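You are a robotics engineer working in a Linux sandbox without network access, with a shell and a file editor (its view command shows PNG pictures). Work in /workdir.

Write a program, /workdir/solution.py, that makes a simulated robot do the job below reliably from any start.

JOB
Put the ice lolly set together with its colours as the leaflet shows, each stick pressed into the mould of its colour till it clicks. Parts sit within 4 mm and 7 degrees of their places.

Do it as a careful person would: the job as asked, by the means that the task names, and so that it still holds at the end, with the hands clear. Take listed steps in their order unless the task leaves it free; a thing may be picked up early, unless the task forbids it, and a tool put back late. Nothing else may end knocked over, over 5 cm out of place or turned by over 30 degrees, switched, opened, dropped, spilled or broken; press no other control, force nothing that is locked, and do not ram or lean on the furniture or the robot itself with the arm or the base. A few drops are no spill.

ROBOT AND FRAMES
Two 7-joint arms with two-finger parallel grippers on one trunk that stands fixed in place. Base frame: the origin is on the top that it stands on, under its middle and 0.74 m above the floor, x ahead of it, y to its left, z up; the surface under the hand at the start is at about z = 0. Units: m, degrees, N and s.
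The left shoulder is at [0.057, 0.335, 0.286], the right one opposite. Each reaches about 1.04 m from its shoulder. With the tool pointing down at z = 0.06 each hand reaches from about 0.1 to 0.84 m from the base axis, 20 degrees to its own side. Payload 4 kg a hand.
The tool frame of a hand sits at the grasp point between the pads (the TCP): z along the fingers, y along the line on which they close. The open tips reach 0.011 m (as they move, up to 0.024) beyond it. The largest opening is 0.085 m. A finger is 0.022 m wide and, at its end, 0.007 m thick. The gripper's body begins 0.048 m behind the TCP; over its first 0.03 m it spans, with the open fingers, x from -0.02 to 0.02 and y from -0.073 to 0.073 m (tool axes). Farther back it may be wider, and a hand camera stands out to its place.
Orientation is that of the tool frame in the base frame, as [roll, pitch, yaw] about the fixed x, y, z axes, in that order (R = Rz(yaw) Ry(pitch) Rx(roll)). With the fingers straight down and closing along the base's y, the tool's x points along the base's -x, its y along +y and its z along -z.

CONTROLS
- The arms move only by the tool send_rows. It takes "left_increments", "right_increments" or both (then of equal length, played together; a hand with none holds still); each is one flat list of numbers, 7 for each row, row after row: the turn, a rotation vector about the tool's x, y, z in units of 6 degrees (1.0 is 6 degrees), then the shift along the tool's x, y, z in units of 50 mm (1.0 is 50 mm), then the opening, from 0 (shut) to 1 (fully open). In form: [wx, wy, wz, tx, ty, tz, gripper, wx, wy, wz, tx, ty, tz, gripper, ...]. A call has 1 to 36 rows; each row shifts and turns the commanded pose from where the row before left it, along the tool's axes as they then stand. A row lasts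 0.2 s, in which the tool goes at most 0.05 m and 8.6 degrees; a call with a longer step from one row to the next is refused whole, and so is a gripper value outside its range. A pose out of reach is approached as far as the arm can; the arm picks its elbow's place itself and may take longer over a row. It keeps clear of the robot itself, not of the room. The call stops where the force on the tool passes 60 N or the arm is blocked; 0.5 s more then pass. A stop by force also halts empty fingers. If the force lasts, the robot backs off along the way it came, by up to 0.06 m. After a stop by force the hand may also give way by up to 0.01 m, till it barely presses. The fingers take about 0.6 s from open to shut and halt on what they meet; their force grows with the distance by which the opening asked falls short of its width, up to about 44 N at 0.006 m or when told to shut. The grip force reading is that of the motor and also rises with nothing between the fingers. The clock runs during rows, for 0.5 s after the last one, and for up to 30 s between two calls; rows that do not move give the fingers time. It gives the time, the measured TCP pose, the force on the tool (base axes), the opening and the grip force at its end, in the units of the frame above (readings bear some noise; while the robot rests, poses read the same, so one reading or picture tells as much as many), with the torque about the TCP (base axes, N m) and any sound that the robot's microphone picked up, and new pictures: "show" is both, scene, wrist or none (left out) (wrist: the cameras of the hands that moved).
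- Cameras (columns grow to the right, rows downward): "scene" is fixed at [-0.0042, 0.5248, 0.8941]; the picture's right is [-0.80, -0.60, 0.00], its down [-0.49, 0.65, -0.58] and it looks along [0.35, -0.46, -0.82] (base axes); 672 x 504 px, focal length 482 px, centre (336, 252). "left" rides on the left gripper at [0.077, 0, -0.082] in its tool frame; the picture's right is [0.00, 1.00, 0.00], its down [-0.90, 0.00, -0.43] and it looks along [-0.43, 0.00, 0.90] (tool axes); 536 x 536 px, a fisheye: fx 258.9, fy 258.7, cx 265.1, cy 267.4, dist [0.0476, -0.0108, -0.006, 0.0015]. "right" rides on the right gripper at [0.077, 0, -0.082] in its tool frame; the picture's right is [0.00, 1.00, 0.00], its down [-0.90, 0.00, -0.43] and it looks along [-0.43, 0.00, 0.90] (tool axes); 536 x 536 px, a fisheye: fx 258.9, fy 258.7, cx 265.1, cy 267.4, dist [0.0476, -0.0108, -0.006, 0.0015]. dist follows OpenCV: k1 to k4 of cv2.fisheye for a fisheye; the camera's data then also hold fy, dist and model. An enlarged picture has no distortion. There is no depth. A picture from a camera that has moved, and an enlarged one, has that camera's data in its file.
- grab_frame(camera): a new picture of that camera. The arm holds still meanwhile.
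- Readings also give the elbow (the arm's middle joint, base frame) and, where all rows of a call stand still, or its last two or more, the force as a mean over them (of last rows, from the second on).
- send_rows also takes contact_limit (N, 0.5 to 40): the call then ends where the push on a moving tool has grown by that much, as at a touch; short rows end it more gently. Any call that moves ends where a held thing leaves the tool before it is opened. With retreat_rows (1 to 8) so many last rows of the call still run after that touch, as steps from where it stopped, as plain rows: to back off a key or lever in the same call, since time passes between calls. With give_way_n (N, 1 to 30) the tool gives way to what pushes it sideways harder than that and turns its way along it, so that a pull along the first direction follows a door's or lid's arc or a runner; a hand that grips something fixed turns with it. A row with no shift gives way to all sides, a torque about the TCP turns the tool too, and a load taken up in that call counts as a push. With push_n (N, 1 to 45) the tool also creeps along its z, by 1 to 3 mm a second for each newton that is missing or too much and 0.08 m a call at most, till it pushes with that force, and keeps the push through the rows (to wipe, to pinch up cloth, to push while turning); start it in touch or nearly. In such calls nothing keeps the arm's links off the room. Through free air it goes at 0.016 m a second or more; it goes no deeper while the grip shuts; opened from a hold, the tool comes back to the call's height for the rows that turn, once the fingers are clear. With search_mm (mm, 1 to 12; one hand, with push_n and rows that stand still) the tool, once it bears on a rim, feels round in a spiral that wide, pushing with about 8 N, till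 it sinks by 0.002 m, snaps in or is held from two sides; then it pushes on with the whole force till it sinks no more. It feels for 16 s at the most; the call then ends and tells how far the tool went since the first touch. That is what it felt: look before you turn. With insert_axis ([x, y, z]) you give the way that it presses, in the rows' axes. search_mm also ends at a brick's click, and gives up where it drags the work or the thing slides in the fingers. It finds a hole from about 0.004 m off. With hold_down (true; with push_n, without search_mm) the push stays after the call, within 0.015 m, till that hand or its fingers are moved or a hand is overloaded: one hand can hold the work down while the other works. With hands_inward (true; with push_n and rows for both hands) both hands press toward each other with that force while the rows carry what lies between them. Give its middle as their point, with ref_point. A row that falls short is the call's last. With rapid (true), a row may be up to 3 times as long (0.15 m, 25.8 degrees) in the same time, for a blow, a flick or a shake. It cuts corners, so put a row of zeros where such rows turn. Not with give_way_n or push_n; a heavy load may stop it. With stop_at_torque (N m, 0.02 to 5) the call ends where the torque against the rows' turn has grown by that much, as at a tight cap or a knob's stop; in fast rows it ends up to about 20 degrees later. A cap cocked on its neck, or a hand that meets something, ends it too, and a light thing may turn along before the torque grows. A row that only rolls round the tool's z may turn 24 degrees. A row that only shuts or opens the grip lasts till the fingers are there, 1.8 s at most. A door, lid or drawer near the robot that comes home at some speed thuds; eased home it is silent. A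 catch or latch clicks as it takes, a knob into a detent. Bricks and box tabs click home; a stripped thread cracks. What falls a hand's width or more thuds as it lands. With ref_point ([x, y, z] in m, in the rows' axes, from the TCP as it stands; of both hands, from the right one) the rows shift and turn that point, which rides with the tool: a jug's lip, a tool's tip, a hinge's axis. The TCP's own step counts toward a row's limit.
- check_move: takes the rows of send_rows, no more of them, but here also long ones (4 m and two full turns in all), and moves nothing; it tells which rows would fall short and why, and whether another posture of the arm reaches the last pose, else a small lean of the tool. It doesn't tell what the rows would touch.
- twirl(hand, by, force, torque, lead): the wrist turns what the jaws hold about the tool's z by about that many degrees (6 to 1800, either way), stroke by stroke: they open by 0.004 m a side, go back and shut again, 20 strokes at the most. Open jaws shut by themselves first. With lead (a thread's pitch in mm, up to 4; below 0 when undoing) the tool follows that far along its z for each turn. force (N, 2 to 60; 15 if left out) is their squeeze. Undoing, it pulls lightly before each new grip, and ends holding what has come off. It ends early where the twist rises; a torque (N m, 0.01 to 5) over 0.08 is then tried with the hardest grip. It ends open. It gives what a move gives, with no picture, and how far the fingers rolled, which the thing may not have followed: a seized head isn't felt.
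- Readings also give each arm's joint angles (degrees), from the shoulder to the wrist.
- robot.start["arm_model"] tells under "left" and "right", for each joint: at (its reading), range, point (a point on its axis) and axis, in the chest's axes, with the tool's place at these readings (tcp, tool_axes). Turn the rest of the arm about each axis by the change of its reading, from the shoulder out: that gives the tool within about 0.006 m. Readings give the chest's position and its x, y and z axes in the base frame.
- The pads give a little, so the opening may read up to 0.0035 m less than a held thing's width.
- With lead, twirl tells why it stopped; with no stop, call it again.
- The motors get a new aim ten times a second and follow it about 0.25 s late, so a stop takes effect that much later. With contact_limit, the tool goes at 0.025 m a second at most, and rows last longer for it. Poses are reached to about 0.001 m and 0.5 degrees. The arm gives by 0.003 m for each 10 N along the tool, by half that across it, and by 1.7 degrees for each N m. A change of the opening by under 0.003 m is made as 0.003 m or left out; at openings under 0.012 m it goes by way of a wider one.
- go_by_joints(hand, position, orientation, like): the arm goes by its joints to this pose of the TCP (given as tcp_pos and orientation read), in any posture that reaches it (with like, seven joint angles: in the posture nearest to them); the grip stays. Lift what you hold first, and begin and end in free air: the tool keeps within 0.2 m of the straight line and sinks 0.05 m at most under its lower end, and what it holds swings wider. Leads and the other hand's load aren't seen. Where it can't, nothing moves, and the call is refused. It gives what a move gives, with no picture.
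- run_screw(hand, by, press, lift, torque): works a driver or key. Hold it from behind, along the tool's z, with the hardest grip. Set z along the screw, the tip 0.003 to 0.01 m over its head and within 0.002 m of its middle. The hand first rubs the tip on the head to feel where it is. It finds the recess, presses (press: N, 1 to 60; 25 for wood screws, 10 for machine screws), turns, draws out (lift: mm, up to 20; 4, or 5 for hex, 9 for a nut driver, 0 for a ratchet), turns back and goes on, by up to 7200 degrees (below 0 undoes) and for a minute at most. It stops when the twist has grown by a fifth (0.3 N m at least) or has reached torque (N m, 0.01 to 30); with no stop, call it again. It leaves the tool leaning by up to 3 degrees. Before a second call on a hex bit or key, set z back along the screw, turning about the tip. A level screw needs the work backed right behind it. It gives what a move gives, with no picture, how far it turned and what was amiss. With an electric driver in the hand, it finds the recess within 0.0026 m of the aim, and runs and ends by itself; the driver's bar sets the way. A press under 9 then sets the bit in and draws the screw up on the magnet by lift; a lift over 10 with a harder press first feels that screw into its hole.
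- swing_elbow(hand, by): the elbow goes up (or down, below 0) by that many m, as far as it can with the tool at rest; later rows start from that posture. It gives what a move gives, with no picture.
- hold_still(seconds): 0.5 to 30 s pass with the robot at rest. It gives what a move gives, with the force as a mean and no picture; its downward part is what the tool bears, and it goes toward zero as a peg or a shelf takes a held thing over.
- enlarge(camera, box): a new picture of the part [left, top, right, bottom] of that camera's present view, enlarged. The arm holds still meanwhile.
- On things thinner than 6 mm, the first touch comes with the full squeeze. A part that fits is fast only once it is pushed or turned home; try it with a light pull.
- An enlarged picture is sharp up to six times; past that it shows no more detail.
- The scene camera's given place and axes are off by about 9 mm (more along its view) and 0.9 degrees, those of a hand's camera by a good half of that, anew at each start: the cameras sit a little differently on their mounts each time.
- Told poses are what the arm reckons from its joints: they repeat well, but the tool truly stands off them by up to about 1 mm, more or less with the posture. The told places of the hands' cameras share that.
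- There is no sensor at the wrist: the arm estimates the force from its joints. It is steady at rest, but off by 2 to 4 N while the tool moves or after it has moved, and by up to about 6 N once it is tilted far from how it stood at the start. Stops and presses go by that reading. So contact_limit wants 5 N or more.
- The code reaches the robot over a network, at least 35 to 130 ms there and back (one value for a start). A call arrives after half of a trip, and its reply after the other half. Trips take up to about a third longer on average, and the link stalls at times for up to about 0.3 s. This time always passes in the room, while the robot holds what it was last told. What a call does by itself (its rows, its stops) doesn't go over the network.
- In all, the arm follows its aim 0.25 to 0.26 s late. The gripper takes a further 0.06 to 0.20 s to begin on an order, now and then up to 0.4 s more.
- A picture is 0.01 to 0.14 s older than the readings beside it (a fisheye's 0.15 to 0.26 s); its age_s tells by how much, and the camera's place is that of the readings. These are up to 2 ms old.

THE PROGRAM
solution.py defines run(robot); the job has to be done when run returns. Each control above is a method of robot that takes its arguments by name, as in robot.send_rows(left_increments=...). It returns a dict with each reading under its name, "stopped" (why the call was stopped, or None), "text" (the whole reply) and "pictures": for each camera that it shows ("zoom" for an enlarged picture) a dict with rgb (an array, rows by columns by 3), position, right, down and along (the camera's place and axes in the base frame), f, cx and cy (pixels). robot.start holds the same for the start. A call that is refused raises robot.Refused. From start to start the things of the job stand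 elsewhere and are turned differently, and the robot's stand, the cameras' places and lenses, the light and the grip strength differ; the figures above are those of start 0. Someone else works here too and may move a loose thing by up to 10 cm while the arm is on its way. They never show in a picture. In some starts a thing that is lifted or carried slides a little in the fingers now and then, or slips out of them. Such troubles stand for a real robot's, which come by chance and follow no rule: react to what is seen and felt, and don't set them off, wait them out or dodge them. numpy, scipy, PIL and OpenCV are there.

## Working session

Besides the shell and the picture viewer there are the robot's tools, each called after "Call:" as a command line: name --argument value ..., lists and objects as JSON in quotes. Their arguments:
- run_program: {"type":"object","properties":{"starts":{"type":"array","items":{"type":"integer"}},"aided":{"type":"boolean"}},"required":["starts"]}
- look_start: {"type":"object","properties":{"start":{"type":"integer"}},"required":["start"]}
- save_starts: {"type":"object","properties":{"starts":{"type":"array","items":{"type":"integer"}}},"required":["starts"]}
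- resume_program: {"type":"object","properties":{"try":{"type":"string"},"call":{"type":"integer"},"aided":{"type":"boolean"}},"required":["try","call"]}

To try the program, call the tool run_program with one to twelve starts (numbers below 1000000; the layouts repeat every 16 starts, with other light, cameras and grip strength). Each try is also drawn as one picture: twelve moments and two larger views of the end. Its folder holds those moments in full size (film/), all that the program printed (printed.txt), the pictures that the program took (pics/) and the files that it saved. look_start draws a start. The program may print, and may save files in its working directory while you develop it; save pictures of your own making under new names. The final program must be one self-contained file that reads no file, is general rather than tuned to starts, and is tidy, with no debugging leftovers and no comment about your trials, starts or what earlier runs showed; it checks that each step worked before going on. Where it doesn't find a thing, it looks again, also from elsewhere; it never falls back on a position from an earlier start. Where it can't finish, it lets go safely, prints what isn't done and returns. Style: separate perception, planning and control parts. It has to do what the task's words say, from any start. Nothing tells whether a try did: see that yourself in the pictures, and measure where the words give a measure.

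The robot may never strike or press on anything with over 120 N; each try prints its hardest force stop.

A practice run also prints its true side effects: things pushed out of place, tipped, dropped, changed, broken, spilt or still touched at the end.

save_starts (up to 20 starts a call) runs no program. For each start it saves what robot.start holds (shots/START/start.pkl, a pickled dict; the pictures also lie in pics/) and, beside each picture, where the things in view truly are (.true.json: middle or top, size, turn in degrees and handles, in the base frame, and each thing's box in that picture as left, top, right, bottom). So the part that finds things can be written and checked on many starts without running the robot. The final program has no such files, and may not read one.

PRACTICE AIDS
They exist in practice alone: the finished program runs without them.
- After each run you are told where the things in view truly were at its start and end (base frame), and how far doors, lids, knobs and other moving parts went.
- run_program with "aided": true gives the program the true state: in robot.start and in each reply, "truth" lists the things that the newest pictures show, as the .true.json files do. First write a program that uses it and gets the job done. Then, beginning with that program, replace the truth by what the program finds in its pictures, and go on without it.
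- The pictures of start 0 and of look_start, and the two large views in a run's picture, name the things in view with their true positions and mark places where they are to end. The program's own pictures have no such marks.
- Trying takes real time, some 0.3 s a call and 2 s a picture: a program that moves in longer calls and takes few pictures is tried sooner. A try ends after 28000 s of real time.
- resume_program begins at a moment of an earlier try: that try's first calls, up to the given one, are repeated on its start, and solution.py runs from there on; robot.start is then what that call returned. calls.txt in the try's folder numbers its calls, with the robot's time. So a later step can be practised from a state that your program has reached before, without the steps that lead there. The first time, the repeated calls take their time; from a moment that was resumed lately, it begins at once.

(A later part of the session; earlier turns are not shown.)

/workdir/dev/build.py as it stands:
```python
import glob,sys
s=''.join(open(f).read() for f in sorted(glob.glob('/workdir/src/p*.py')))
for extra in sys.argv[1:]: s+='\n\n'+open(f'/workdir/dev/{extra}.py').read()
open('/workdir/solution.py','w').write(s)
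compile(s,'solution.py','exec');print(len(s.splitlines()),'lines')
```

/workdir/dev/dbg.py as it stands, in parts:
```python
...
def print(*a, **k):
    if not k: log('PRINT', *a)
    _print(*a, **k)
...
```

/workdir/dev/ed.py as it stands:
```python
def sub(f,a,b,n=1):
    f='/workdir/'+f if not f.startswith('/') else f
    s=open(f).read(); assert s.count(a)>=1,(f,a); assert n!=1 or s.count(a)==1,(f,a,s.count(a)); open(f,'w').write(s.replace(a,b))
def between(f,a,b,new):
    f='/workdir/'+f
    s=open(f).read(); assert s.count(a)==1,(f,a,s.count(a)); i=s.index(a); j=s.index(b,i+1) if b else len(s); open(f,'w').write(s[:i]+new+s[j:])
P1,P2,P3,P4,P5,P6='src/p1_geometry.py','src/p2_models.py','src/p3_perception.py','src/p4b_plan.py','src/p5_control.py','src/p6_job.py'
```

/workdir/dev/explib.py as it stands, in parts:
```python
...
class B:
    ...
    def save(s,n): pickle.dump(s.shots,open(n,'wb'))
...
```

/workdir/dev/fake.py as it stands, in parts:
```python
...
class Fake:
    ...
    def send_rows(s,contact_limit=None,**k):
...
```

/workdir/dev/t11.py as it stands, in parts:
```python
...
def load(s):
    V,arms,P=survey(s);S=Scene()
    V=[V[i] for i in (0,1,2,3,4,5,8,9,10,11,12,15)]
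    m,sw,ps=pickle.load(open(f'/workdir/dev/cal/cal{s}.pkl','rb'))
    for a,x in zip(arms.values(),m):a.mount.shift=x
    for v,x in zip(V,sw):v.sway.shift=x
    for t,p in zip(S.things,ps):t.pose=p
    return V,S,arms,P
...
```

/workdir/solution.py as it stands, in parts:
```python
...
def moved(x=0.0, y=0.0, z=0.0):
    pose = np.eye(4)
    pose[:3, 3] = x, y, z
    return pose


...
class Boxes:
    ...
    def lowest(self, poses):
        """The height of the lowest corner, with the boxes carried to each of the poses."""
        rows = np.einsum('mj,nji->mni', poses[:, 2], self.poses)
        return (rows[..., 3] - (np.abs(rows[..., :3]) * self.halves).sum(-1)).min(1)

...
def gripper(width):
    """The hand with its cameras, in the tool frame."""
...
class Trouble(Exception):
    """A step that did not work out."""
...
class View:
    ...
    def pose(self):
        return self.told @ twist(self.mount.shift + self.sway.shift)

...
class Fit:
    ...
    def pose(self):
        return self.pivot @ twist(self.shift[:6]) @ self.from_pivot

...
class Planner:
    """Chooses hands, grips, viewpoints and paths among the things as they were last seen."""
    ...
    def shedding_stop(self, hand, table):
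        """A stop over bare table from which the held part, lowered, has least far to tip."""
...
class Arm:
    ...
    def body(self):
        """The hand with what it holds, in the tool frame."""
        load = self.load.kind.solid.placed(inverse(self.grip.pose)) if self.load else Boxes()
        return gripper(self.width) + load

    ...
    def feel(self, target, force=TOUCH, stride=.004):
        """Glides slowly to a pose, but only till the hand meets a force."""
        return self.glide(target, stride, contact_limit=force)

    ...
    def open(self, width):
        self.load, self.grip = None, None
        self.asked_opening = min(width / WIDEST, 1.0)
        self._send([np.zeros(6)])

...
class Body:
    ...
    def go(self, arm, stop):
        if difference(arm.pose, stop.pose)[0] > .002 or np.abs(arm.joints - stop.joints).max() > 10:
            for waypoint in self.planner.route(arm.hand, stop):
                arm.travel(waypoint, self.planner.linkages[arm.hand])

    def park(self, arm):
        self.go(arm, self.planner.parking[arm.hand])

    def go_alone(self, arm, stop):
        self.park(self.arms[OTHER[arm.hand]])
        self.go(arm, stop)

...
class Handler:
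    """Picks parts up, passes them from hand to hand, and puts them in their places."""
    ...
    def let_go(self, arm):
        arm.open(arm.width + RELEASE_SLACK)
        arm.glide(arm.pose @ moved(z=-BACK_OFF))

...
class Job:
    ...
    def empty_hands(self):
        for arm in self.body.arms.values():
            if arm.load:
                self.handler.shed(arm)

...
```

```bash
cd /workdir && sed -n 1420,1830p solution.py
```

```text
                backing_off(moving), gripper(still.width).placed(still.pose)).min() > margin

        return clears(taken, taken.opening, held) and clears(held, held.width + HANDOVER_SLACK, taken)

    def handover(self, thing, giver, held, taken):
        """Where a hand that holds a part by one grip can offer it for the other's grip, or None."""
        taker, first, second = OTHER[giver], held.pose[:3, 2], taken.pose[:3, 2]
        if not 55 < angle_between(first, second) < 140 or not self.hands_fit(held, taken, .006):
            return None
        way_in, way_out = backing_off(taken)[::-1], backing_off(held)
        taking, giving = sweeping(taken.width, taken.opening), sweeping(held.width, held.width + HANDOVER_SLACK)
        between = framed((held.pose[:3, 3] + taken.pose[:3, 3]) / 2, first + second, first - second)
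        level = framed((0, 0, 0), -UP, -SIDE[giver] * Y_AXIS) @ inverse(between)
        turns = np.array([turned('z', yaw) @ turned('x', tilt) @ level
                          for yaw in (-50, -25, 0, 25, 50) for tilt in (-15, 0, 15)])
        places = np.array([moved(*place) for place in itertools.product(
            (.26, .38, .5), (-.24, -.12, 0, .12, .24), (.13, .17, .22))])
        poses = (places[:, None] @ turns).reshape(-1, 4, 4)
        obstacles = self.obstacles(but=thing)
        load = thing.kind.solid.placed(inverse(held.pose))
        give, give_joints = self.rate(giver, poses[:, None] @ way_out[::2], giving + load, obstacles, .025)
        poses, give, give_joints = (array[np.isfinite(give)] for array in (poses, give, give_joints))
        if not len(poses):
            return None
        take, take_joints = self.rate(taker, poses[:, None] @ way_in[::2], taking, obstacles, .025)
        beneath = obstacles.distances(poses[:, :3, 3] * [1, 1, 0]).min(1)
        costs = give + take + 8 * poses[:, 2, 3] + np.exp(-beneath / .05)
        for best in np.argsort(costs)[:min(10, np.isfinite(costs).sum())]:
            stop = Stop(poses[best] @ held.pose, give_joints[best])
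            if self.arm_gaps(taker, take_joints[best][None], self.arm_boxes(giver, stop))[0] > .04:
                waiting = Stop(poses[best] @ way_in[0], take_joints[best])
                return Handover(costs[best] / 2 + 2, stop, Visit(0.0, taker, taken, poses[best], waiting))
        return None

    def transfer(self, thing, goals, shunned=()):
        """The best way to bring a part to one of the goal poses, or None."""
        holder = next((arm for arm in self.arms.values() if arm.load is thing), None)
        grips = grips_of(thing.kind) + ([holder.grip] if holder else [])
        placings = {hand: [min(filter(None, visits), key=lambda visit: visit.cost, default=None)
                           for visits in zip(*(self.visits(hand, thing, goal, grips, True) for goal in goals))]
                    for hand in self.arms}
        if holder:
            sources = [(0.0, holder.hand, len(grips) - 1, None)]
        else:
            sources = [(visit.cost + 2 * sum(hand == bad.hand and difference(visit.grip.pose, bad.grip.pose)[1] < 20
                                             for bad in shunned), hand, number, visit)
                       for hand in self.arms
                       for number, visit in enumerate(self.visits(hand, thing, thing.pose, grips, False)) if visit]
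        plans = [Transfer(cost + placings[hand][number].cost, picking, None, placings[hand][number])
                 for cost, hand, number, picking in sources if placings[hand][number]]
        best = min(plans, key=lambda plan: plan.cost, default=None)
        pairs = sorted(((source[0] + placing.cost, source, placing) for source in sources
                        for placing in placings[OTHER[source[1]]] if placing), key=lambda pair: pair[0])
        found = 0
        for cost, (_, hand, number, picking), placing in pairs[:1500]:
            if found == 4 or best and best.cost < cost + 3:
                break
            handover = self.handover(thing, hand, grips[number], placing.grip)
            found += handover is not None
            if handover and (best is None or cost + handover.cost < best.cost):
                best = Transfer(cost + handover.cost, picking, handover, placing)
        return best

    def clutter(self, table, but):
        """All that is known to stand on the table, and whatever else was seen there."""
        points = table.points[~table.bare]
        return self.obstacles(but) + Boxes([moved(*point) for point in points], np.full((len(points), 3), .01))

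    @staticmethod
    def free_spots(table):
        return table.points[table.bare & (length(table.points - SHARED_REACH) < .42)][::3]

    def free_places(self, thing, rest, table):
        """Poses in which a part could be laid aside on bare table, best in reach of both hands."""
        spots = self.free_spots(table)
        outline_box = bounding([apply(rest, thing.kind.points)])
        poses = np.array([moved(*spot) @ turned('z', yaw) for spot in spots for yaw in range(0, 360, 45)])
        room = outline_box.clearance(poses, self.clutter(table, thing), .05)
        merit = room - .1 * length(poses[:, :3, 3] - SHARED_REACH) - .03 * length(poses[:, :3, 3] - thing.core)
        places = []
        for best in np.argsort(-merit):
            if room[best] > .015 and all(distance > .08 or angle > 50 for distance, angle in
                                         (difference(poses[best], place) for place in places)):
                places.append(poses[best])
                if len(places) == 14:
                    break
        return [place @ rest @ twin for place in places for twin in (np.eye(4), HALF_TURN)]

    def drag(self, thing, table):
        """A good way to get a hemmed-in part into the open with shut fingers, not always the same; or None."""
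        ways = np.array([DRAG_LENGTH * turned('z', yaw)[:3, 0] for yaw in range(0, 360, 20)])
        room = sum(thing.kind.solid.clearance(np.array([moved(*share * way) for way in ways]) @ thing.pose,
                                              self.clutter(table, thing), .04) for share in (.3, .6, 1))
        merit = room - .2 * length(thing.core + ways - SHARED_REACH) + self.chance.uniform(0, .02, len(ways))
        stances = np.array([pointing_down((0, 0, 0), yaw, lean) @ moved(z=-finger_reach(0))
                            for yaw in range(0, 360, 30) for lean in (0, -20, 20)])
        on_top = moved(*apply(thing.pose, np.array(thing.kind.pinches[0].point))) @ stances
        drags = []
        for best in np.argsort(-merit)[:8]:
            spots = [moved(*(thing.core - share * ways[best])[:2], z) for share in np.arange(.3, 2.6, .15)
                     for z in (.006, .016) if z < thing.top - .004]
            behind = (np.reshape(spots, (-1, 1, 4, 4)) @ stances).reshape(-1, 4, 4)
            behind = behind[abs(gripper(0).clearance(behind, thing.boxes()) - .008) < .005]
            touches, shoving = np.vstack([on_top, behind]), np.repeat([False, True], [len(on_top), len(behind)])
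            path = [moved(z=PICK_LIFT), moved(z=PICK_LIFT / 3), *(moved(*share * ways[best]) for share in (0, .5, 1))]
            strokes = np.array(path) @ touches[:, None]
            for hand in self.arms:
                costs, joints = self.rate(hand, strokes, gripper(0), self.with_other_parked(hand, but=thing), .003)
                costs += angle_between(touches[:, :3, 2], -UP) / 20 - 100 * merit[best] - 4 * shoving
                drags += [Drag(costs[n], hand, Stop(strokes[n, 0], joints[n]), touches[n], ways[best], shoving[n])
                          for n in np.flatnonzero(np.isfinite(costs))]
        return min(drags, key=lambda drag: drag.cost, default=None)

    def shedding_stop(self, hand, table):
        """A stop over bare table from which the held part, lowered, has least far to tip."""
        arm, poses, extra = self.arms[hand], [], []
        body, core = arm.body(), apply(inverse(arm.grip.pose), arm.load.kind.core)
        spots = self.free_spots(table)
        room = np.minimum(self.clutter(table, arm.load).distances(spots + .02 * UP).min(1), .12)
        merit = room - .1 * length(spots - SHARED_REACH)
        for yaw, lean in itertools.product(range(0, 360, 45), (0, -30, 30, -55, 55)):
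            pose = pointing_down((0, 0, 0), yaw, lean)
            pose = moved(*-apply(pose, core)[:2], -body.lowest(pose[None])[0]) @ pose
            steady = arm.load.kind.at_rest(pose @ inverse(arm.grip.pose)) is not None
            for best in np.argsort(-merit)[:36:3]:
                poses.append(moved(*spots[best]) @ pose)
                extra.append((0 if steady else 60 * apply(pose, core)[2]) + abs(lean) / 60 - 40 * merit[best])
        strokes = np.array([moved(z=rise) for rise in (.1, .05, .01)]) @ np.array(poses)[:, None]
        costs, joints = self.rate(hand, strokes, body, self.with_other_parked(hand, but=arm.load), .008)
        best = (costs + extra).argmin()
        if np.isinf(costs[best]):
            raise Trouble(f'there is no room to set the {arm.load.name} down')
        return Stop(strokes[best, 0], joints[best])


# ======================================================================================
# Control
# ======================================================================================

LIGHT_PUSH, TOUCH, BUMP = 5.0, 6.0, 14.0


class Arm:
    """One arm with its gripper and camera. `readings` is shared by both arms."""

    def __init__(self, robot, hand, readings):
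        self.robot, self.hand, self.readings = robot, hand, readings
        self.mount = Slack(.006, .6)
        self.asked_opening = 1.0
        self.load, self.grip = None, None
        self.heard_click = False

    @property
    def pose(self):
        pose = moved(*self.readings[f'{self.hand}_tcp_pos'])
        pose[:3, :3] = Rotation.from_euler(
            'xyz', self.readings[f'{self.hand}_orientation'], degrees=True).as_matrix()
        return pose

    @property
    def joints(self):
        return np.array(self.readings[f'{self.hand}_joint angles'])

    @property
    def width(self):
        return min(max(self.readings[f'{self.hand}_gripper_width'], 0.0), WIDEST)

    def body(self):
        """The hand with what it holds, in the tool frame."""
        load = self.load.kind.solid.placed(inverse(self.grip.pose)) if self.load else Boxes()
        return gripper(self.width) + load

    def grips(self, width):
        """Whether the shut fingers stand as far apart as a thing of that width holds them."""
        return max(.0015, width - .006) < self.width < width + .006

    def _note(self, reply):
        self.readings.update({key: value for key, value in reply.items() if key != 'pictures'})
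        self.heard_click |= 'snap' in reply['text'] or 'click' in reply['text']
        if self.load:
            self.load.pose = self.pose @ inverse(self.grip.pose)
            if self.width < max(.0015, self.grip.width - .008):
                dropped, self.load, self.grip = self.load, None, None
                dropped.lost = True
                # The fingers may have shut in the part's mouth, where any move aside would drag it along.
                self.feel(moved(z=.05) @ self.pose, BUMP)
                raise Dropped(f'the {dropped.name} slipped out of the {self.hand} hand')
        return reply

    def _send(self, steps, **options):
        rows = [float(number) for step in steps for number in (*step, self.asked_opening)]
        return self._note(self.robot.send_rows(**{f'{self.hand}_increments': rows}, **options))

    def travel(self, stop, linkage):
        """Goes by the joints to a stop; if that is refused, follows the same way in straight steps."""
        orientation = Rotation.from_matrix(stop.pose[:3, :3]).as_euler('xyz', degrees=True)
        try:
            self._note(self.robot.go_by_joints(hand=self.hand, position=stop.pose[:3, 3].tolist(),
                                               orientation=orientation.tolist(), like=stop.joints.tolist()))
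        except self.robot.Refused:
            count = 2 + int(np.abs(stop.joints - self.joints).max() / 15)
            for pose in [*linkage.forward(np.linspace(self.joints, stop.joints, count))[2][1:-1], stop.pose]:
                self.settle(pose, .002)
        if difference(self.pose, stop.pose)[0] > .02:
            raise Trouble(f'the {self.hand} arm was stopped on its way')

    def glide(self, target, stride=0.02, **options):
        """Goes straight to a pose, by a stride and a turn to match in each row."""
        way = inverse(self.pose) @ target
        turn = rotation_vector(way)
        strides = max(length(way[:3, 3]) / stride, math.degrees(length(turn)) / min(5, 1000 * stride), 1)
        count = min(36, math.ceil(strides))
        steps = [(*np.degrees(turn / count) / 6,
                  *Rotation.from_rotvec(-turn * row / count).apply(way[:3, 3]) / count / .05)
                 for row in range(count)]
        return self._send(steps, **options)

    def settle(self, target, tolerance=0.0003):
        """Glides warily to a pose, and again until the readings agree with it."""
        for _ in range(4):
            distance, angle = difference(self.pose, target)
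            if distance < tolerance and angle < 1000 * tolerance or self.feel(target, BUMP, .005)['stopped']:
                break
        if difference(self.pose, target)[0] > .004:
            raise Trouble(f'the {self.hand} arm does not get where it should')

    def feel(self, target, force=TOUCH, stride=.004):
        """Glides slowly to a pose, but only till the hand meets a force."""
        return self.glide(target, stride, contact_limit=force)

    def rise(self, height):
        self.glide(moved(z=height) @ self.pose, .012)

    def open(self, width):
        self.load, self.grip = None, None
        self.asked_opening = min(width / WIDEST, 1.0)
        self._send([np.zeros(6)])

    def shut(self):
        self.asked_opening = 0.0
        self._send([np.zeros(6)] * 2)

    def hold(self, thing, pose):
        """Notes that the fingers hold a thing, which now has that pose."""
        self.load, thing.pose = thing, pose
        self.grip = Grip(inverse(pose) @ self.pose, self.width, self.width, 0)

    def picture(self):
        return self.robot.grab_frame(camera=self.hand)['pictures'][self.hand]

    def enlargement(self, square):
        return self.robot.enlarge(camera=self.hand, box=square)['pictures']['zoom']


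class Body:
    """Both arms, each moved along planned ways."""

    def __init__(self, robot, things):
        readings = dict(robot.start)
        self.arms = {hand: Arm(robot, hand, readings) for hand in SIDE}
        self.planner = Planner(robot.start, self.arms, things)

    def go(self, arm, stop):
        if difference(arm.pose, stop.pose)[0] > .002 or np.abs(arm.joints - stop.joints).max() > 10:
            for waypoint in self.planner.route(arm.hand, stop):
                arm.travel(waypoint, self.planner.linkages[arm.hand])

    def park(self, arm):
        self.go(arm, self.planner.parking[arm.hand])

    def go_alone(self, arm, stop):
        self.park(self.arms[OTHER[arm.hand]])
        self.go(arm, stop)

    def view(self, arm, picture=None):
        blockers = sum(map(self.planner.arm_boxes, self.arms), STAND)
        return View(picture or arm.picture(), arm.mount, blockers)

    def close_views(self, arm, thing):
        """A wide view, and an enlarged one of a thing in it unless that is large enough."""
        wide = self.view(arm)
        square = wide.square_round(apply(thing.pose, thing.kind.points))
        if square[2] - square[0] > 300:
            return [wide]
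        wide.enlarged_for = thing
        return [wide, View(arm.enlargement(square), arm.mount, wide.blockers, wide.gains)]


# ======================================================================================
# The job
# ======================================================================================

# From where the left hand first looks round, and its wrist's roll there; the right one mirrors it.
LOOKOUTS = ((.47, .24, .37, 120), (.45, -.02, .37, 40), (.25, .22, .36, -40), (.22, -.02, .33, -120))
# For each kind of part: how far above its seat it hangs clear, how far above it the tight part of
# the way begins, within what height it counts as being in, and how much play it has there.
Fitting = namedtuple('Fitting', 'clear tight home play')
FITTINGS = {END: Fitting(.010, .010, .004, .001), RACK: Fitting(.011, .011, .003, .002),
            MOULD: Fitting(.051, .051, .010, .003), STICK: Fitting(.056, .012, .006, .0015)}
# The forces with which a stick is pressed, till it clicks.
PRESSES = (25, 38)
# Where to feel for a seat after each look at it: along its x and y in units of the play, and turned by degrees.
NUDGES = (((0, 0, 0), (0, 0, 0)),
          ((0, 0, 0), (1, 0, 0), (-1, 0, 0), (0, 1, 0), (0, -1, 0), (0, 0, .8), (0, 0, -.8)),
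          ((0, 0, 0), (1, 1, 0), (-1, -1, 0), (1, -1, 0), (-1, 1, 0),
           (0, 2.2, 0), (0, -2.2, 0), (2.2, 0, 0), (-2.2, 0, 0)))


class Scout:
    """Moves the hands' cameras about to find things."""

    def __init__(self, body, scene):
        self.body, self.scene, self.planner = body, scene, body.planner

    def look_round(self, start):
        """Views of the whole table from high above."""
        body = self.body
        views = [body.view(arm, start['pictures'][hand]) for hand, arm in body.arms.items()]
        for arm in body.arms.values():
            arm.glide(moved(z=max(LOOKOUTS[0][2] - arm.pose[2, 3], 0)) @ arm.pose, .04)
        self.planner.choose_parking(0)
        for hand in ('right', 'left'):
            arm = body.arms[hand]
            for x, y, z, roll in LOOKOUTS:
                place = np.array([x, SIDE[hand] * y, z])
                way = place - self.planner.linkages[hand].shoulder
                yaw = math.degrees(math.atan2(way[1], way[0])) + 180 - SIDE[hand] * roll
                stop = self.planner.best_stop(hand, [pointing_down(place, yaw)])
                if stop:
                    body.go_alone(arm, stop)
                    views.append(body.view(arm))
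            body.park(arm)
            views.append(body.view(arm))
        return views

    def look_at(self, point, height=.2, count=2):
        """Views of a point from several sides, by whichever hand is better placed."""
        views = []
        for hand in sorted(SIDE, key=lambda hand: (self.body.arms[hand].load is not None,
                                                   length(point - self.body.arms[hand].pose[:3, 3]))):
            while len(views) < count:
                stop = self.planner.viewpoint(hand, point, height, [view.pose[:3, 3] for view in views])
                if stop is None:
                    break
                arm = self.body.arms[hand]
                try:
                    self.body.go_alone(arm, stop)
                except Barred:
                    break
                if arm.load is None and arm.width < WIDEST - .005:
                    arm.open(WIDEST)
                views.append(self.body.view(arm))
                self.notice_absent(views[-1])
        return views

    def survey(self, start):
        """Finds everything; returns the colours of the six places as the leaflet shows them."""
        scene = self.scene
        views = self.look_round(start)
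        scene.find_landmarks(views)
        scene.table = table_grid(views)
        for thing in scene.landmarks:
            if thing.lost:
                self.locate(thing, views)
        self.planner.choose_parking(60)
        for part in scene.parts:
            if part.lost:
                scene.find(part, views, scene.SURE)
        for part in scene.parts:
            if part.lost:
                self.locate(part, views)
        scene.table = table_grid(views, boxes_of(scene.parts))
        for _ in range(3):
            order = scene.colour_order(views)
            if order:
                return order
            views = self.look_at(apply(scene.leaflet.pose, KEY_PATCHES.mean(0) - [0, .06, 0]))
        raise Trouble('the colours on the leaflet cannot be made out')

    def locate(self, thing, views):
        """Looks where a thing seems to be, else where least was seen; adds what it sees to the views."""
        scene, points = self.scene, self.scene.table.points
        last = None if thing.pose is None else thing.core
        remoteness = 1.0 if last is None else 1 + (length(points[:, :2] - last[:2]) / .1) ** 2
        if not thing.seated:
            thing.pose = None
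        falls_home = scene.base.seated and thing.kind is (MOULD if scene.rack.seated else END)
        may_be_home = not thing.seated and (thing.has_been_seated or falls_home)
        tried = np.zeros(len(points))
        for attempt in range(14):
            if views and may_be_home and scene.in_seat(thing, views):
                scene.seat(thing)
                return
            region = {} if last is None or attempt > 8 else dict(centre=last, radius=.16 + .04 * attempt)
            fit = scene.best_fit(thing, views, anywhere=last is not None or attempt > 1, **region) if views else None
            spot = apply(fit.pose, thing.kind.core) if fit and fit.quality > .2 else None
            seen = spot is not None and exposure(views, spot[None], fit.others)[0]
            least = scene.SURE if seen < 4 else scene.GOOD if seen < 8 or attempt < 6 else scene.FAIR
            if spot is not None and min(fit.quality, fit.firmness + .05) > least and seen > .6:
                scene.note(thing, fit.pose)
                return
            if spot is None or seen > 8 or tried[length(points - spot).argmin()] > 1.5:
                boxes = scene.others(thing)
                covered = (STAND + boxes).distances(points + .01 * UP).min(1) < .012
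                need = (exposure(views, points + .01 * UP, boxes) + .05 + 2 * tried) * remoteness
                spot = points[np.where(covered & (attempt > 0 or last is None), np.inf, need).argmin()]
            tried += np.exp(-(length(points[:, :2] - spot[:2]) / .08) ** 2)
            views += self.look_at(spot, .43 if scene.leaflet.lost else .24 if thing.kind.small else .3)
        raise Missing(f'the {thing.name} is nowhere to be seen')

    def find_lost(self):
```

```bash
cd /workdir && sed -n 1830,2185p solution.py
```

```text
    def find_lost(self):
        views = []
        for thing in self.scene.things * 2:
            if thing.lost:
                self.locate(thing, views)

    def inspect(self):
        """Looks at the stand from several sides, to see that all that was put in is still in place."""
        scene = self.scene
        views = [] if scene.anchor.lost else self.look_at(scene.base.core, .28, 3)
        if not views or not scene.follow_stand(views):
            self.locate(scene.anchor, views)
        scene.check_stand(views)

    def notice_absent(self, view):
        """Counts the things near the camera as lost that are no longer where they were; returns them."""
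        scene, loads = self.scene, [arm.load for arm in self.body.arms.values()]
        absent = scene.absent([thing for thing in scene.things
                               if thing not in loads and (thing is scene.anchor or not thing.seated)], view)
        for thing in absent:
            thing.lost = True
        return absent


class Handler:
    """Picks parts up, passes them from hand to hand, and puts them in their places."""

    def __init__(self, body, scene, scout):
        self.body, self.scene, self.scout, self.planner = body, scene, scout, body.planner

    def look(self, arm, thing, spread=PINCHED):
        """Close views of a thing; the hold on what is held and the things round it are checked in them."""
        views = self.body.close_views(arm, thing)
        if arm.load:
            self.check_hold(arm, views, spread)
        absent = self.scout.notice_absent(views[0])
        if absent:
            raise Trouble(f'the {absent[0].name} is not where it was')
        return views

    def close_in(self, arm, part, grip):
        """Takes the last step to a part and shuts the fingers on it; else backs off."""
        target = part.pose @ grip.pose
        arm.feel(target)
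        if difference(arm.pose, target)[0] < .005:
            arm.shut()
            if arm.grips(grip.width):
                return
        arm.open(grip.opening)
        arm.glide(arm.pose @ moved(z=-BACK_OFF))
        part.lost = self.body.arms[OTHER[arm.hand]].load is not part
        raise Trouble(f'the {arm.hand} hand missed the {part.name}')

    def pick(self, part, visit):
        arm, grip, scene = self.body.arms[visit.hand], visit.grip, self.scene
        arm.open(grip.opening)
        self.body.go_alone(arm, visit.stop)
        views = []
        for back in (BACK_OFF / 2, BACK_OFF / 5):
            views += self.look(arm, part)
            fit = scene.refit(part, views)
            if fit.quality < scene.FAIR or fit.firmness < .2:
                part.lost = True
                raise Trouble(f'the {part.name} does not lie as it seemed')
            upturned = difference(part.pose, fit.pose)[1] > 90
            scene.note(part, fit.pose)
            if upturned or not self.planner.still_works(arm.hand, part, part.pose, grip, False):
                raise Trouble(f'the {part.name} needs another grip')
            arm.settle(part.pose @ grip.pose @ moved(z=-back), .0006)
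        self.close_in(arm, part, grip)
        arm.hold(part, part.pose)
        way_out = self.planner.way_out(part)
        if way_out.any():
            arm.feel(moved(*way_out) @ arm.pose, BUMP)
        arm.rise(PICK_LIFT)

    def check_hold(self, arm, views, spread):
        """Sees how the part really sits in the fingers."""
        fit = self.scene.held_fit(arm.load, arm.pose, views, spread)
        if fit.quality < self.scene.FAIR:
            raise Trouble(f'it is unclear how the {arm.load.name} sits in the {arm.hand} hand')
        arm.hold(arm.load, fit.pose)

    def hand_over(self, part, handover):
        body, grip = self.body, handover.taking.grip
        taker, giver = body.arms[handover.taking.hand], body.arms[OTHER[handover.taking.hand]]
        body.go_alone(giver, handover.stop)
        taker.open(grip.opening)
        body.go(taker, handover.taking.stop)
        self.check_hold(giver, body.close_views(giver, part), ASKEW)
        views = []
        for back in (BACK_OFF / 2, BACK_OFF / 5):
            views += body.close_views(taker, part)
            self.check_hold(giver, views, OFFERED)
            if not self.planner.hands_fit(giver.grip, grip, .002):
                raise Trouble(f'the {part.name} has shifted in the {giver.hand} hand')
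            taker.settle(part.pose @ grip.pose @ moved(z=-back), .0006)
        self.close_in(taker, part, grip)
        taker.hold(part, part.pose)
        giver.open(giver.width + HANDOVER_SLACK)
        giver.glide(giver.pose @ moved(z=-BACK_OFF))
        self.check_hold(taker, body.close_views(taker, part), PINCHED)

    def see_stand(self, views):
        if not self.scene.follow_stand(views):
            self.scene.anchor.lost = True
            raise Trouble(f'the {self.scene.anchor.name} is not where it was')

    def see_seat(self, part, views):
        """Where a part belongs, by the stand or by its own mould."""
        scene, mouth = self.scene, None
        if part.kind is STICK:
            mouth = (scene.mouth(part.colour, views, scene.SURE)
                     or scene.mouth(part.colour, views, scene.FAIR if scene.follow_stand(views) else scene.GOOD))
        if not mouth and part is not scene.rack:
            self.see_stand(views)
        seat = scene.base.pose @ part.seat
        if mouth:
            seat[:2, 3] = mouth
        return seat

    def see_past_rack(self, arm, visit):
        """Looks at the base from both sides, since the held rack hides it from above."""
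        views = []
        for stop in self.planner.stops_beside(visit):
            self.body.go_alone(arm, stop)
            for view in self.look(arm, self.scene.base):
                view.blockers += arm.load.boxes()
                views.append(view)
        if views:
            self.see_stand(views)

    def line_up(self, arm, visit):
        """Brings the held part just over its seat, by eye; returns the goal as it last appeared."""
        part, goal = arm.load, visit.pose
        if part is self.scene.rack:
            self.see_past_rack(arm, visit)
        self.body.go_alone(arm, visit.stop)
        for height in (.014, .009):
            goal = nearest_twin(self.see_seat(part, self.look(arm, part)), goal)
            if not self.planner.still_works(arm.hand, part, goal, arm.grip, True):
                raise Trouble(f'the {part.name} cannot go in as it is held')
            arm.settle(moved(z=FITTINGS[part.kind].clear + height) @ goal @ arm.grip.pose, .0006)
        return goal

    @staticmethod
    def push_home(arm, goal):
        """Lowers the held part toward its seat, and presses a stick in; says whether it is home."""
        part, fitting = arm.load, FITTINGS[arm.load.kind]

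        def gap():
            return part.pose[2, 3] - goal[2, 3]

        arm.heard_click = False
        arm.feel(moved(z=-.004) @ goal @ arm.grip.pose, stride=2 * fitting.play)
        if not arm.heard_click and .003 < gap() < fitting.tight - .004:
            arm.feel(moved(z=-.004 - gap()) @ arm.pose, 10, .002)
        if part.kind is not STICK:
            return gap() < fitting.home
        for force in PRESSES:
            if gap() < fitting.home and not arm.heard_click:
                arm.feel(moved(z=-.045) @ arm.pose, force, .002)
        # A stick that has clicked before brings its mould along, and has only to go all the way down.
        return arm.heard_click or part.has_been_seated and gap() < 0

    def insert(self, arm, goal, nudges):
        """Feels for the seat at and round the goal; says whether the held part went home."""
        part, fitting = arm.load, FITTINGS[arm.load.kind]
        for x, y, turn in nudges:
            nudged = goal @ moved(x * fitting.play, y * fitting.play) @ turned('z', turn)
            arm.settle(moved(z=fitting.tight + .005) @ nudged @ arm.grip.pose)
            if self.push_home(arm, nudged):
                return True
            arm.rise(goal[2, 3] + fitting.tight + .006 - part.pose[2, 3])
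        return False

    def let_go(self, arm):
        arm.open(arm.width + RELEASE_SLACK)
        arm.glide(arm.pose @ moved(z=-BACK_OFF))

    def fit_in(self, part, visit):
        """Puts a held part into its seat and checks it there."""
        arm, scene = self.body.arms[visit.hand], self.scene
        for nudges in NUDGES:
            if self.insert(arm, self.line_up(arm, visit), nudges):
                break
            arm.rise(visit.pose[2, 3] + PLACE_LIFT - part.pose[2, 3])
        else:
            raise Misfit(f'the {part.name} did not go home')
        self.let_go(arm)
        scene.seat(part)
        views = self.body.close_views(arm, part)
        if part is not scene.rack:
            scene.follow_stand(views)
        scene.check_seats([part], views)
        if not part.seated:
            raise Trouble(f'the {part.name} does not sit in its place')

    def lay_down(self, part, visit):
        arm = self.body.arms[visit.hand]
        self.body.go_alone(arm, visit.stop)
        self.look(arm, part, ASKEW)
        arm.settle(moved(z=.012) @ visit.pose @ arm.grip.pose, .001)
        arm.feel(moved(z=-.002) @ visit.pose @ arm.grip.pose, stride=.002)
        self.let_go(arm)
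        part.pose = visit.pose

    def draw_out(self, drag):
        """Shoves a part along with shut fingers, or bears lightly on it and draws it along."""
        arm = self.body.arms[drag.hand]
        arm.shut()
        self.body.go_alone(arm, drag.stop)
        if drag.shoving:
            if not arm.feel(drag.touch, stride=.002)['stopped']:
                arm.feel(moved(*drag.way) @ arm.pose)
        elif arm.feel(moved(z=-.012) @ drag.touch, stride=.002)['stopped']:
            arm.rise(-.002)
            arm.glide(moved(*drag.way) @ arm.pose, .004, push_n=LIGHT_PUSH)
        arm.rise(PICK_LIFT)

    def shed(self, arm):
        """Sets the held part down on bare table by feel, however it may sit in the fingers."""
        part, stop = arm.load, self.planner.shedding_stop(arm.hand, self.scene.table)
        self.body.go_alone(arm, stop)
        arm.feel(moved(z=.002 - gripper(arm.width).lowest(arm.pose[None])[0]) @ arm.pose, stride=.005)
        self.let_go(arm)
        part.lost = True


class Job:
    """Builds the set in the leaflet's order."""

    def __init__(self, robot):
        self.robot, self.scene = robot, Scene()
        self.body = Body(robot, self.scene.things)
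        self.planner = self.body.planner
        self.scout = Scout(self.body, self.scene)
        self.handler = Handler(self.body, self.scene, self.scout)

    def bring(self, part, goals, put):
        """Works step by step, planning anew each time; says whether `put` has left the part at a goal."""
        shunned, troubles = [], Counter()
        while troubles.total() < 12:
            plan = None
            try:
                self.scout.find_lost()
                if part.seated:
                    return True
                plan = self.planner.transfer(part, goals(), shunned)
                if plan is None or troubles[Misfit] == 2:
                    return False
                if plan.picking:
                    self.handler.pick(part, plan.picking)
                elif plan.handover:
                    self.handler.hand_over(part, plan.handover)
                else:
                    put(part, plan.placing)
                    return True
            except (Dropped, Missing):
                raise
            except Trouble as trouble:
                print(f'Trying again: {trouble}.')
                troubles[type(trouble)] += 1
                if plan and plan.picking:
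                    shunned.append(plan.picking)
                if troubles.total() % 3 == 0:
                    self.start_afresh(part)
        raise Trouble(f'the {part.name} keeps going wrong')

    def start_afresh(self, part):
        """Empties the hands, and forgets where exactly a part is."""
        self.empty_hands()
        part.lost = True

    def seats(self, part):
        return [self.scene.base.pose @ part.seat @ twin for twin in (np.eye(4), HALF_TURN)]

    def places_aside(self, part, rest):
        """Where a part could rest on the table, if possible so that it can be taken straight to its seat."""
        def leads_on(place):
            laid = copy.copy(part)
            laid.pose = place
            return self.planner.transfer(laid, self.seats(part))

        free = self.planner.free_places(part, rest, self.scene.table)
        return list(filter(leads_on, free)) or free

    def set_aside(self, part):
        """Gets a part to lie elsewhere: lays it there, or else sets it down anyhow or draws it along."""
        for rest in part.kind.rests[:3]:
            if self.bring(part, functools.partial(self.places_aside, part, rest), self.handler.lay_down):
                return
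        if not any(arm.load for arm in self.body.arms.values()):
            drag = self.planner.drag(part, self.scene.table)
            if drag:
                self.handler.draw_out(drag)
        self.start_afresh(part)

    def install(self, part):
        """Brings a part to its seat; if that fails, sets it aside and sees to what it should go into."""
        for _ in range(4):
            for loose in self.scene.lying_on_stand():
                if loose is not part:
                    self.set_aside(loose)
            if self.bring(part, lambda: self.seats(part), self.handler.fit_in):
                return
            self.set_aside(part)
            seated = [other for other in self.scene.parts if other.seated]
            self.scout.inspect()
            if not all(other.seated for other in seated):
                raise Trouble('a part has come out of its place')
        raise Trouble(f'there is no way to bring the {part.name} to its place')

    def build(self):
        """Installs part after part; after a mishap and at the end, goes over the stand again."""
        sequence = self.scene.assign_seats(self.scout.survey(self.robot.start))
        patience = 30
        while patience > 0:
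            patience -= 1
            try:
                self.empty_hands()
                if any(part.seated for part in sequence):
                    self.scout.inspect()
                    self.scout.find_lost()
                if all(part.seated for part in sequence):
                    return
                for part in sequence:
                    if not part.seated:
                        self.install(part)
            except Trouble as trouble:
                print(f'Looking everything over: {trouble}.')
                patience -= 0 if isinstance(trouble, Dropped) else 5

    def empty_hands(self):
        for arm in self.body.arms.values():
            if arm.load:
                self.handler.shed(arm)

    def finish(self):
        """Leaves the hands empty and clear of the work."""
        with contextlib.suppress(Trouble):
            self.empty_hands()
        for arm in self.body.arms.values():
            with contextlib.suppress(Trouble):
                self.body.park(arm)


def run(robot):
    job = Job(robot)
    try:
        job.build()
    except (Trouble, robot.Refused) as trouble:
        print(f'Giving up: {trouble}.')
    job.finish()
    missing = [part.name for part in job.scene.parts if not part.seated]
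    print(f'Not done: {", ".join(missing)}.' if missing else 'The set is put together.')
```

```bash
cd /workdir && python - <<'E'
import glob,os
from PIL import Image, ImageDraw
tiles=[]
for s in (78,82,83,85,86,87,88,89,90,91,92,93):
    fs=sorted(glob.glob(f'runs/033_start{s}/film/*.png'))
    for f in (fs[0],fs[-1]):
        im=Image.open(f).convert('RGB').resize((400,300));ImageDraw.Draw(im).text((4,4),f'{s} '+os.path.basename(f),fill='red');tiles.append(im)
W=Image.new('RGB',(400*4,300*6))
for i,t in enumerate(tiles): W.paste(t,(400*(i%4),300*(i//4)))
W.save('/tmp/firstlast.png')
E
head -5 runs/033_start88/calls.txt | cut -c1-300; for s in 78 82 83 85 86 87 88 89 90 91 92 93; do echo "$s thud: $(grep -c -i thud runs/033_start$s/calls.txt) snap/click: $(grep -c -i -E 'snap|click' runs/033_start$s/calls.txt)"; done; cmp solution.py runs/033_start88/solution.py && echo same
```

```text
1 1.4 s send_rows
2 2.6 s send_rows
3 9.9 s go_by_joints
4 23.7 s go_by_joints
5 23.8 s grab_frame
78 thud: 0 snap/click: 0
82 thud: 0 snap/click: 0
83 thud: 0 snap/click: 0
85 thud: 0 snap/click: 0
86 thud: 0 snap/click: 0
87 thud: 0 snap/click: 0
88 thud: 0 snap/click: 0
89 thud: 0 snap/click: 0
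90 thud: 0 snap/click: 0
91 thud: 0 snap/click: 0
92 thud: 0 snap/click: 0
93 thud: 0 snap/click: 0
same
```

View /tmp/firstlast.png

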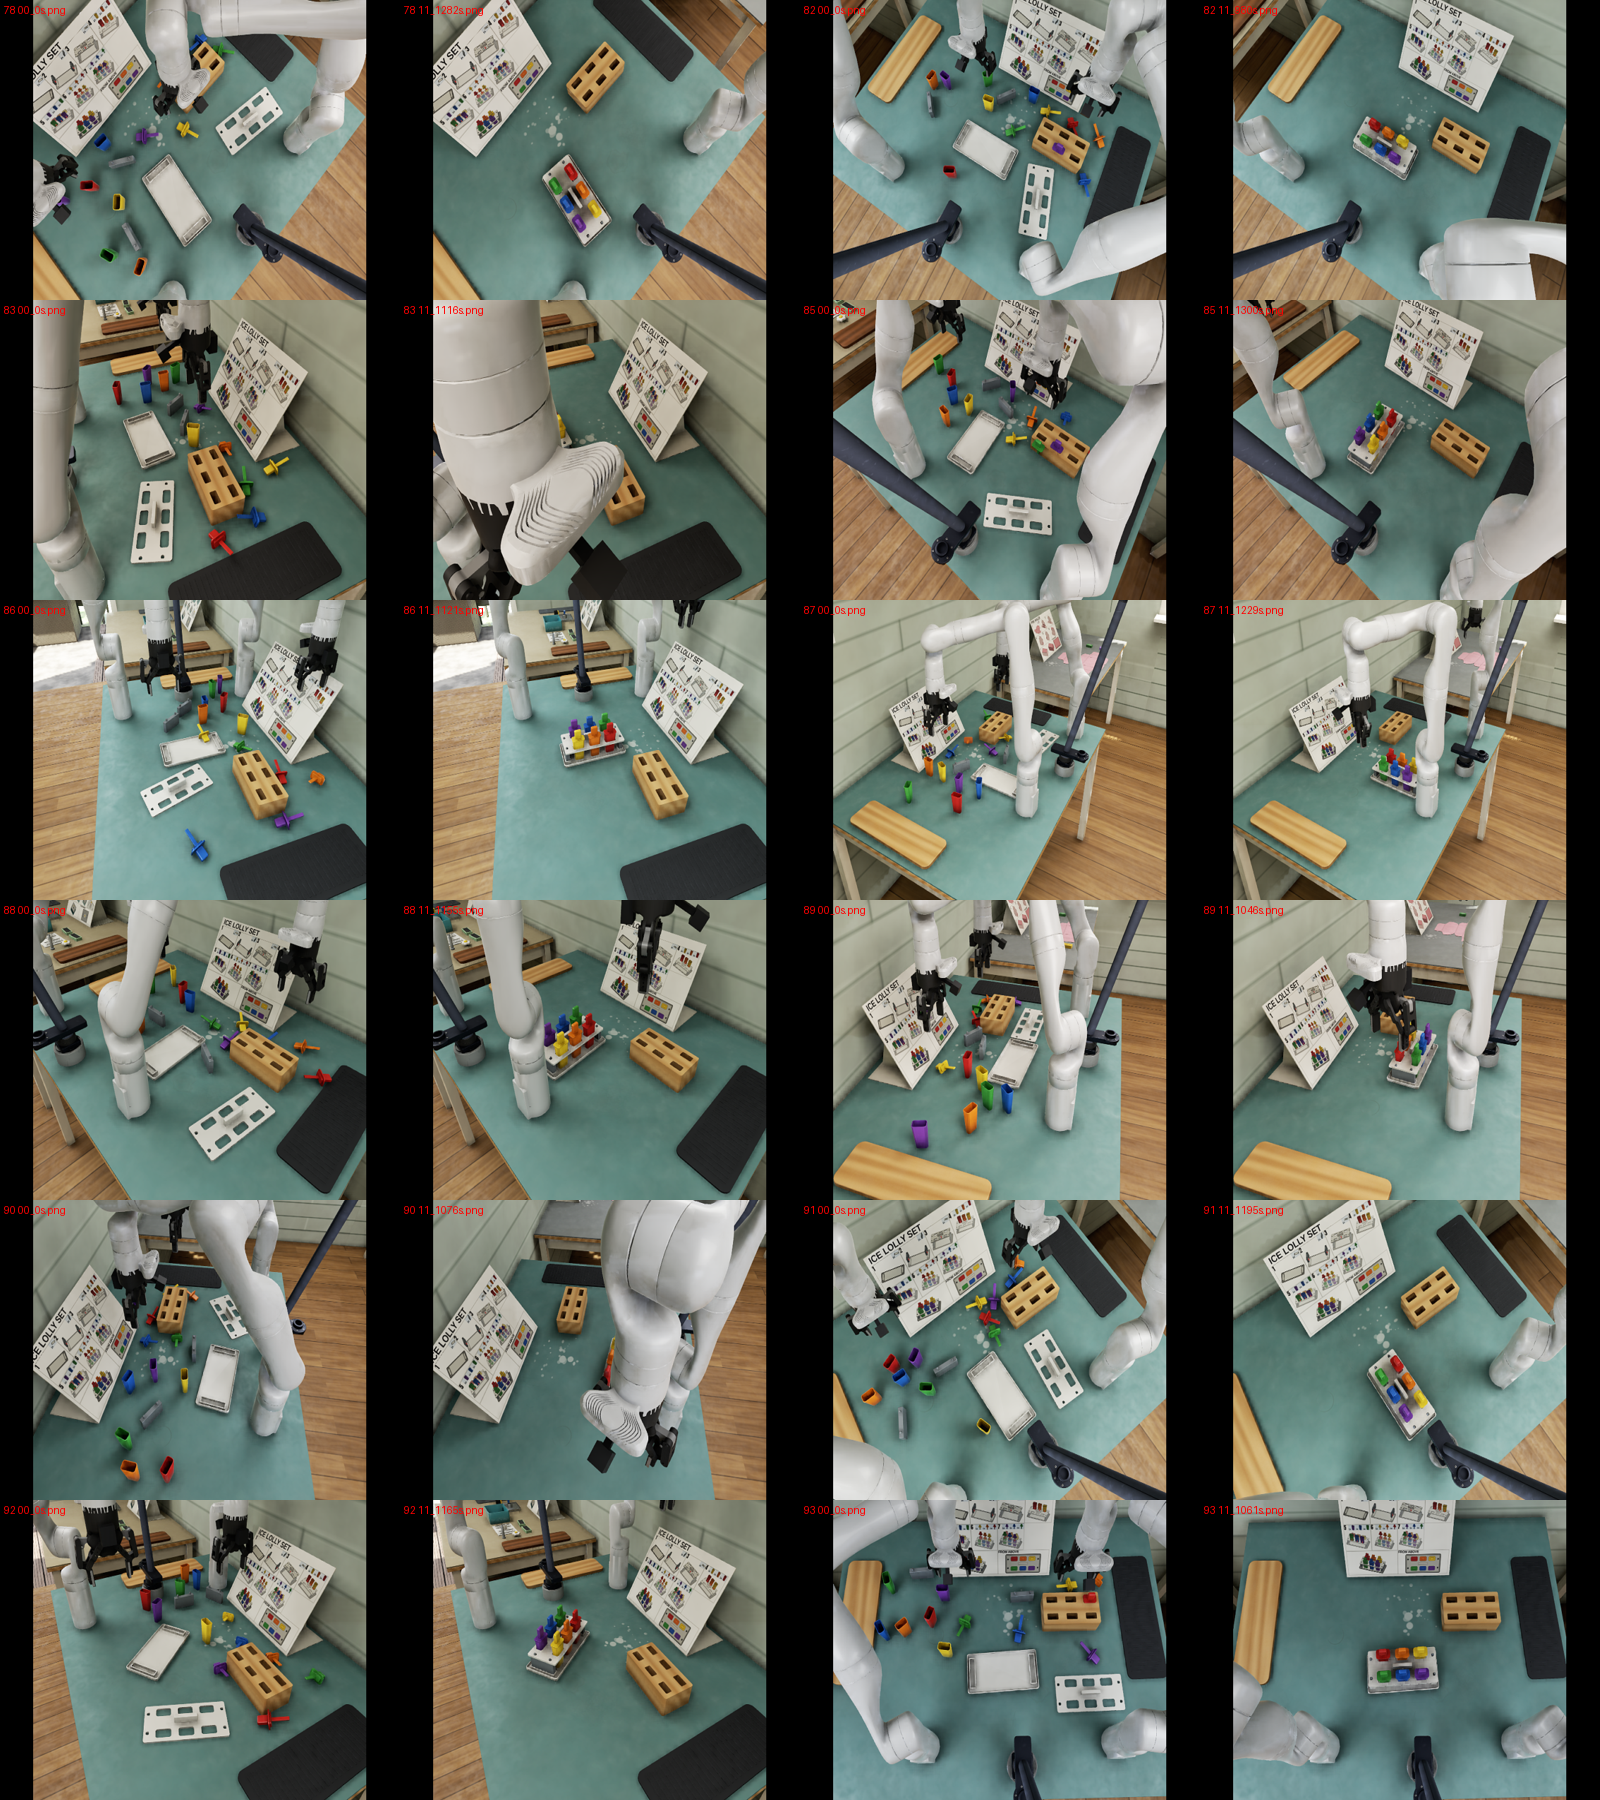

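```bash
cd /workdir && cp -r src bak/ctx13_a && python - <<'E'
exec(open('/workdir/dev/ed.py').read())
sub(P6,'''    def shed(self, arm):
        """Sets the held part down on bare table by feel, however it may sit in the fingers."""
        part, stop = arm.load, self.planner.shedding_stop(arm.hand, self.scene.table)
        self.body.go_alone(arm, stop)
        arm.feel(moved(z=.002 - gripper(arm.width).lowest(arm.pose[None])[0]) @ arm.pose, stride=.005)
        self.let_go(arm)
        part.lost = True
''','''    def set_down(self, arm):
        """Lowers the held part straight down by feel, however it may sit in the fingers, and lets go."""
        part = arm.load
        arm.feel(moved(z=.002 - gripper(arm.width).lowest(arm.pose[None])[0]) @ arm.pose, stride=.005)
        self.let_go(arm)
        part.lost = True

    def shed(self, arm):
        """Sets the held part down on bare table."""
        self.body.go_alone(arm, self.planner.shedding_stop(arm.hand, self.scene.table))
        self.set_down(arm)
''')
sub(P6,'''        """Leaves the hands empty and clear of the work."""
        with contextlib.suppress(Trouble):
            self.empty_hands()
        for arm in self.body.arms.values():
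            with contextlib.suppress(Trouble):
                self.body.park(arm)
''','''        """Leaves the hands clear of the work and empty; a part that gets to no bare spot is set down where it is."""
        for put_away, arm in itertools.product((self.handler.shed, self.handler.set_down), self.body.arms.values()):
            if arm.load:
                with contextlib.suppress(Trouble, self.robot.Refused):
                    put_away(arm)
        for arm in self.body.arms.values():
            with contextlib.suppress(Trouble, self.robot.Refused):
                self.body.park(arm)
''')
E
cat > dev/xquit.py <<'E'
def _no_spot(self, hand, table):
    raise Trouble('forced: no bare spot')


def _quit(self, part, visit):
    print('holding', part.name, [(a.hand, a.load and a.load.name, round(a.width, 4)) for a in self.body.arms.values()])
    self.body.arms['left'].robot.send_rows(left_increments=[0, 0, 0, 9, 0, 0, 5])


Planner.shedding_stop = _no_spot
Handler.fit_in = _quit
E
python dev/build.py xquit && awk 'length>120' solution.py | wc -l
```

```text
2204 lines
0
```

Call:
run_program --starts '[1008]' --aided true

```text
start 1008: the program ran to its end; ended at 129 s after 47 calls; force stops 0; side effects: none; picture: runs/034_start1008/film.png
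truly, at the start (base frame, m): lolly stand base middle [0.321, 0.125, 0.008], turned -105.0 degrees; stand end middle [0.471, 0.056, 0.028], turned -3.0 degrees; stand end middle [0.471, 0.185, 0.028], turned 16.0 degrees; mould rack middle [0.32, -0.218, 0.014], turned -92.0 degrees; red lolly mould middle [0.274, 0.368, 0.04], turned -70.0 degrees; orange lolly mould middle [0.383, 0.509, 0.04], turned 22.0 degrees; yellow lolly mould middle [0.289, 0.492, 0.04], turned -119.0 degrees; green lolly mould middle [0.537, 0.265, 0.04], turned -167.0 degrees; blue lolly mould middle [0.467, 0.476, 0.04], turned -29.0 degrees; purple lolly mould middle [0.402, 0.385, 0.04], turned -117.0 degrees; red lolly stick middle [0.585, 0.101, 0.018], turned -147.0 degrees; orange lolly stick middle [0.205, -0.151, 0.018], turned -54.0 degrees; yellow lolly stick middle [0.443, -0.35, 0.018], turned -126.0 degrees; green lolly stick middle [0.504, -0.05, 0.018], turned -124.0 degrees; blue lolly stick middle [0.594, -0.303, 0.018], turned -159.0 degrees; purple lolly stick middle [0.591, -0.151, 0.018], turned 67.0 degrees
truly, at the end (base frame, m): lolly stand base middle [0.321, 0.125, 0.008], turned -105.0 degrees; stand end middle [0.471, 0.056, 0.028], turned -3.0 degrees; stand end middle [0.47, 0.188, 0.028], turned 15.0 degrees; mould rack middle [0.32, -0.218, 0.014], turned -92.0 degrees; red lolly mould middle [0.274, 0.368, 0.04], turned -70.0 degrees; orange lolly mould middle [0.383, 0.509, 0.04], turned 22.0 degrees; yellow lolly mould middle [0.289, 0.492, 0.04], turned -119.0 degrees; green lolly mould middle [0.537, 0.265, 0.04], turned -167.0 degrees; blue lolly mould middle [0.467, 0.476, 0.04], turned -29.0 degrees; purple lolly mould middle [0.402,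 0.385, 0.04], turned -117.0 degrees; red lolly stick middle [0.585, 0.101, 0.018], turned -147.0 degrees; orange lolly stick middle [0.205, -0.151, 0.018], turned -54.0 degrees; yellow lolly stick middle [0.443, -0.35, 0.018], turned -126.0 degrees; green lolly stick middle [0.504, -0.05, 0.018], turned -124.0 degrees; blue lolly stick middle [0.594, -0.303, 0.018], turned -159.0 degrees; purple lolly stick middle [0.591, -0.151, 0.018], turned 67.0 degrees
holding second end [('left', None, 0.085), ('right', 'second end', 0.016)]
Giving up: 5 is not a number from 0 to 1.
Not done: rack, red mould, orange mould, yellow mould, green mould, blue mould, purple mould, red stick, orange stick, yellow stick, green stick, blue stick, purple stick, first end, second end.
```

```bash
cd /workdir && python dev/build.py && awk 'length>120' solution.py | wc -l; grep -c -E "forced|_quit|truth|pickle" solution.py; diff bak/solution_033.py solution.py
```

```text
2191 lines
0
0
2050,2053c2050,2052
<     def shed(self, arm):
<         """Sets the held part down on bare table by feel, however it may sit in the fingers."""
<         part, stop = arm.load, self.planner.shedding_stop(arm.hand, self.scene.table)
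<         self.body.go_alone(arm, stop)
---
>     def set_down(self, arm):
>         """Lowers the held part straight down by feel, however it may sit in the fingers, and lets go."""
>         part = arm.load
2057a2057,2061
>     def shed(self, arm):
>         """Sets the held part down on bare table."""
>         self.body.go_alone(arm, self.planner.shedding_stop(arm.hand, self.scene.table))
>         self.set_down(arm)
> 
2169,2171c2173,2177
<         """Leaves the hands empty and clear of the work."""
<         with contextlib.suppress(Trouble):
<             self.empty_hands()
---
>         """Leaves the hands clear of the work and empty; a part that gets to no bare spot is set down where it is."""
>         for put_away, arm in itertools.product((self.handler.shed, self.handler.set_down), self.body.arms.values()):
>             if arm.load:
>                 with contextlib.suppress(Trouble, self.robot.Refused):
>                     put_away(arm)
2173c2179
<             with contextlib.suppress(Trouble):
---
>             with contextlib.suppress(Trouble, self.robot.Refused):
```

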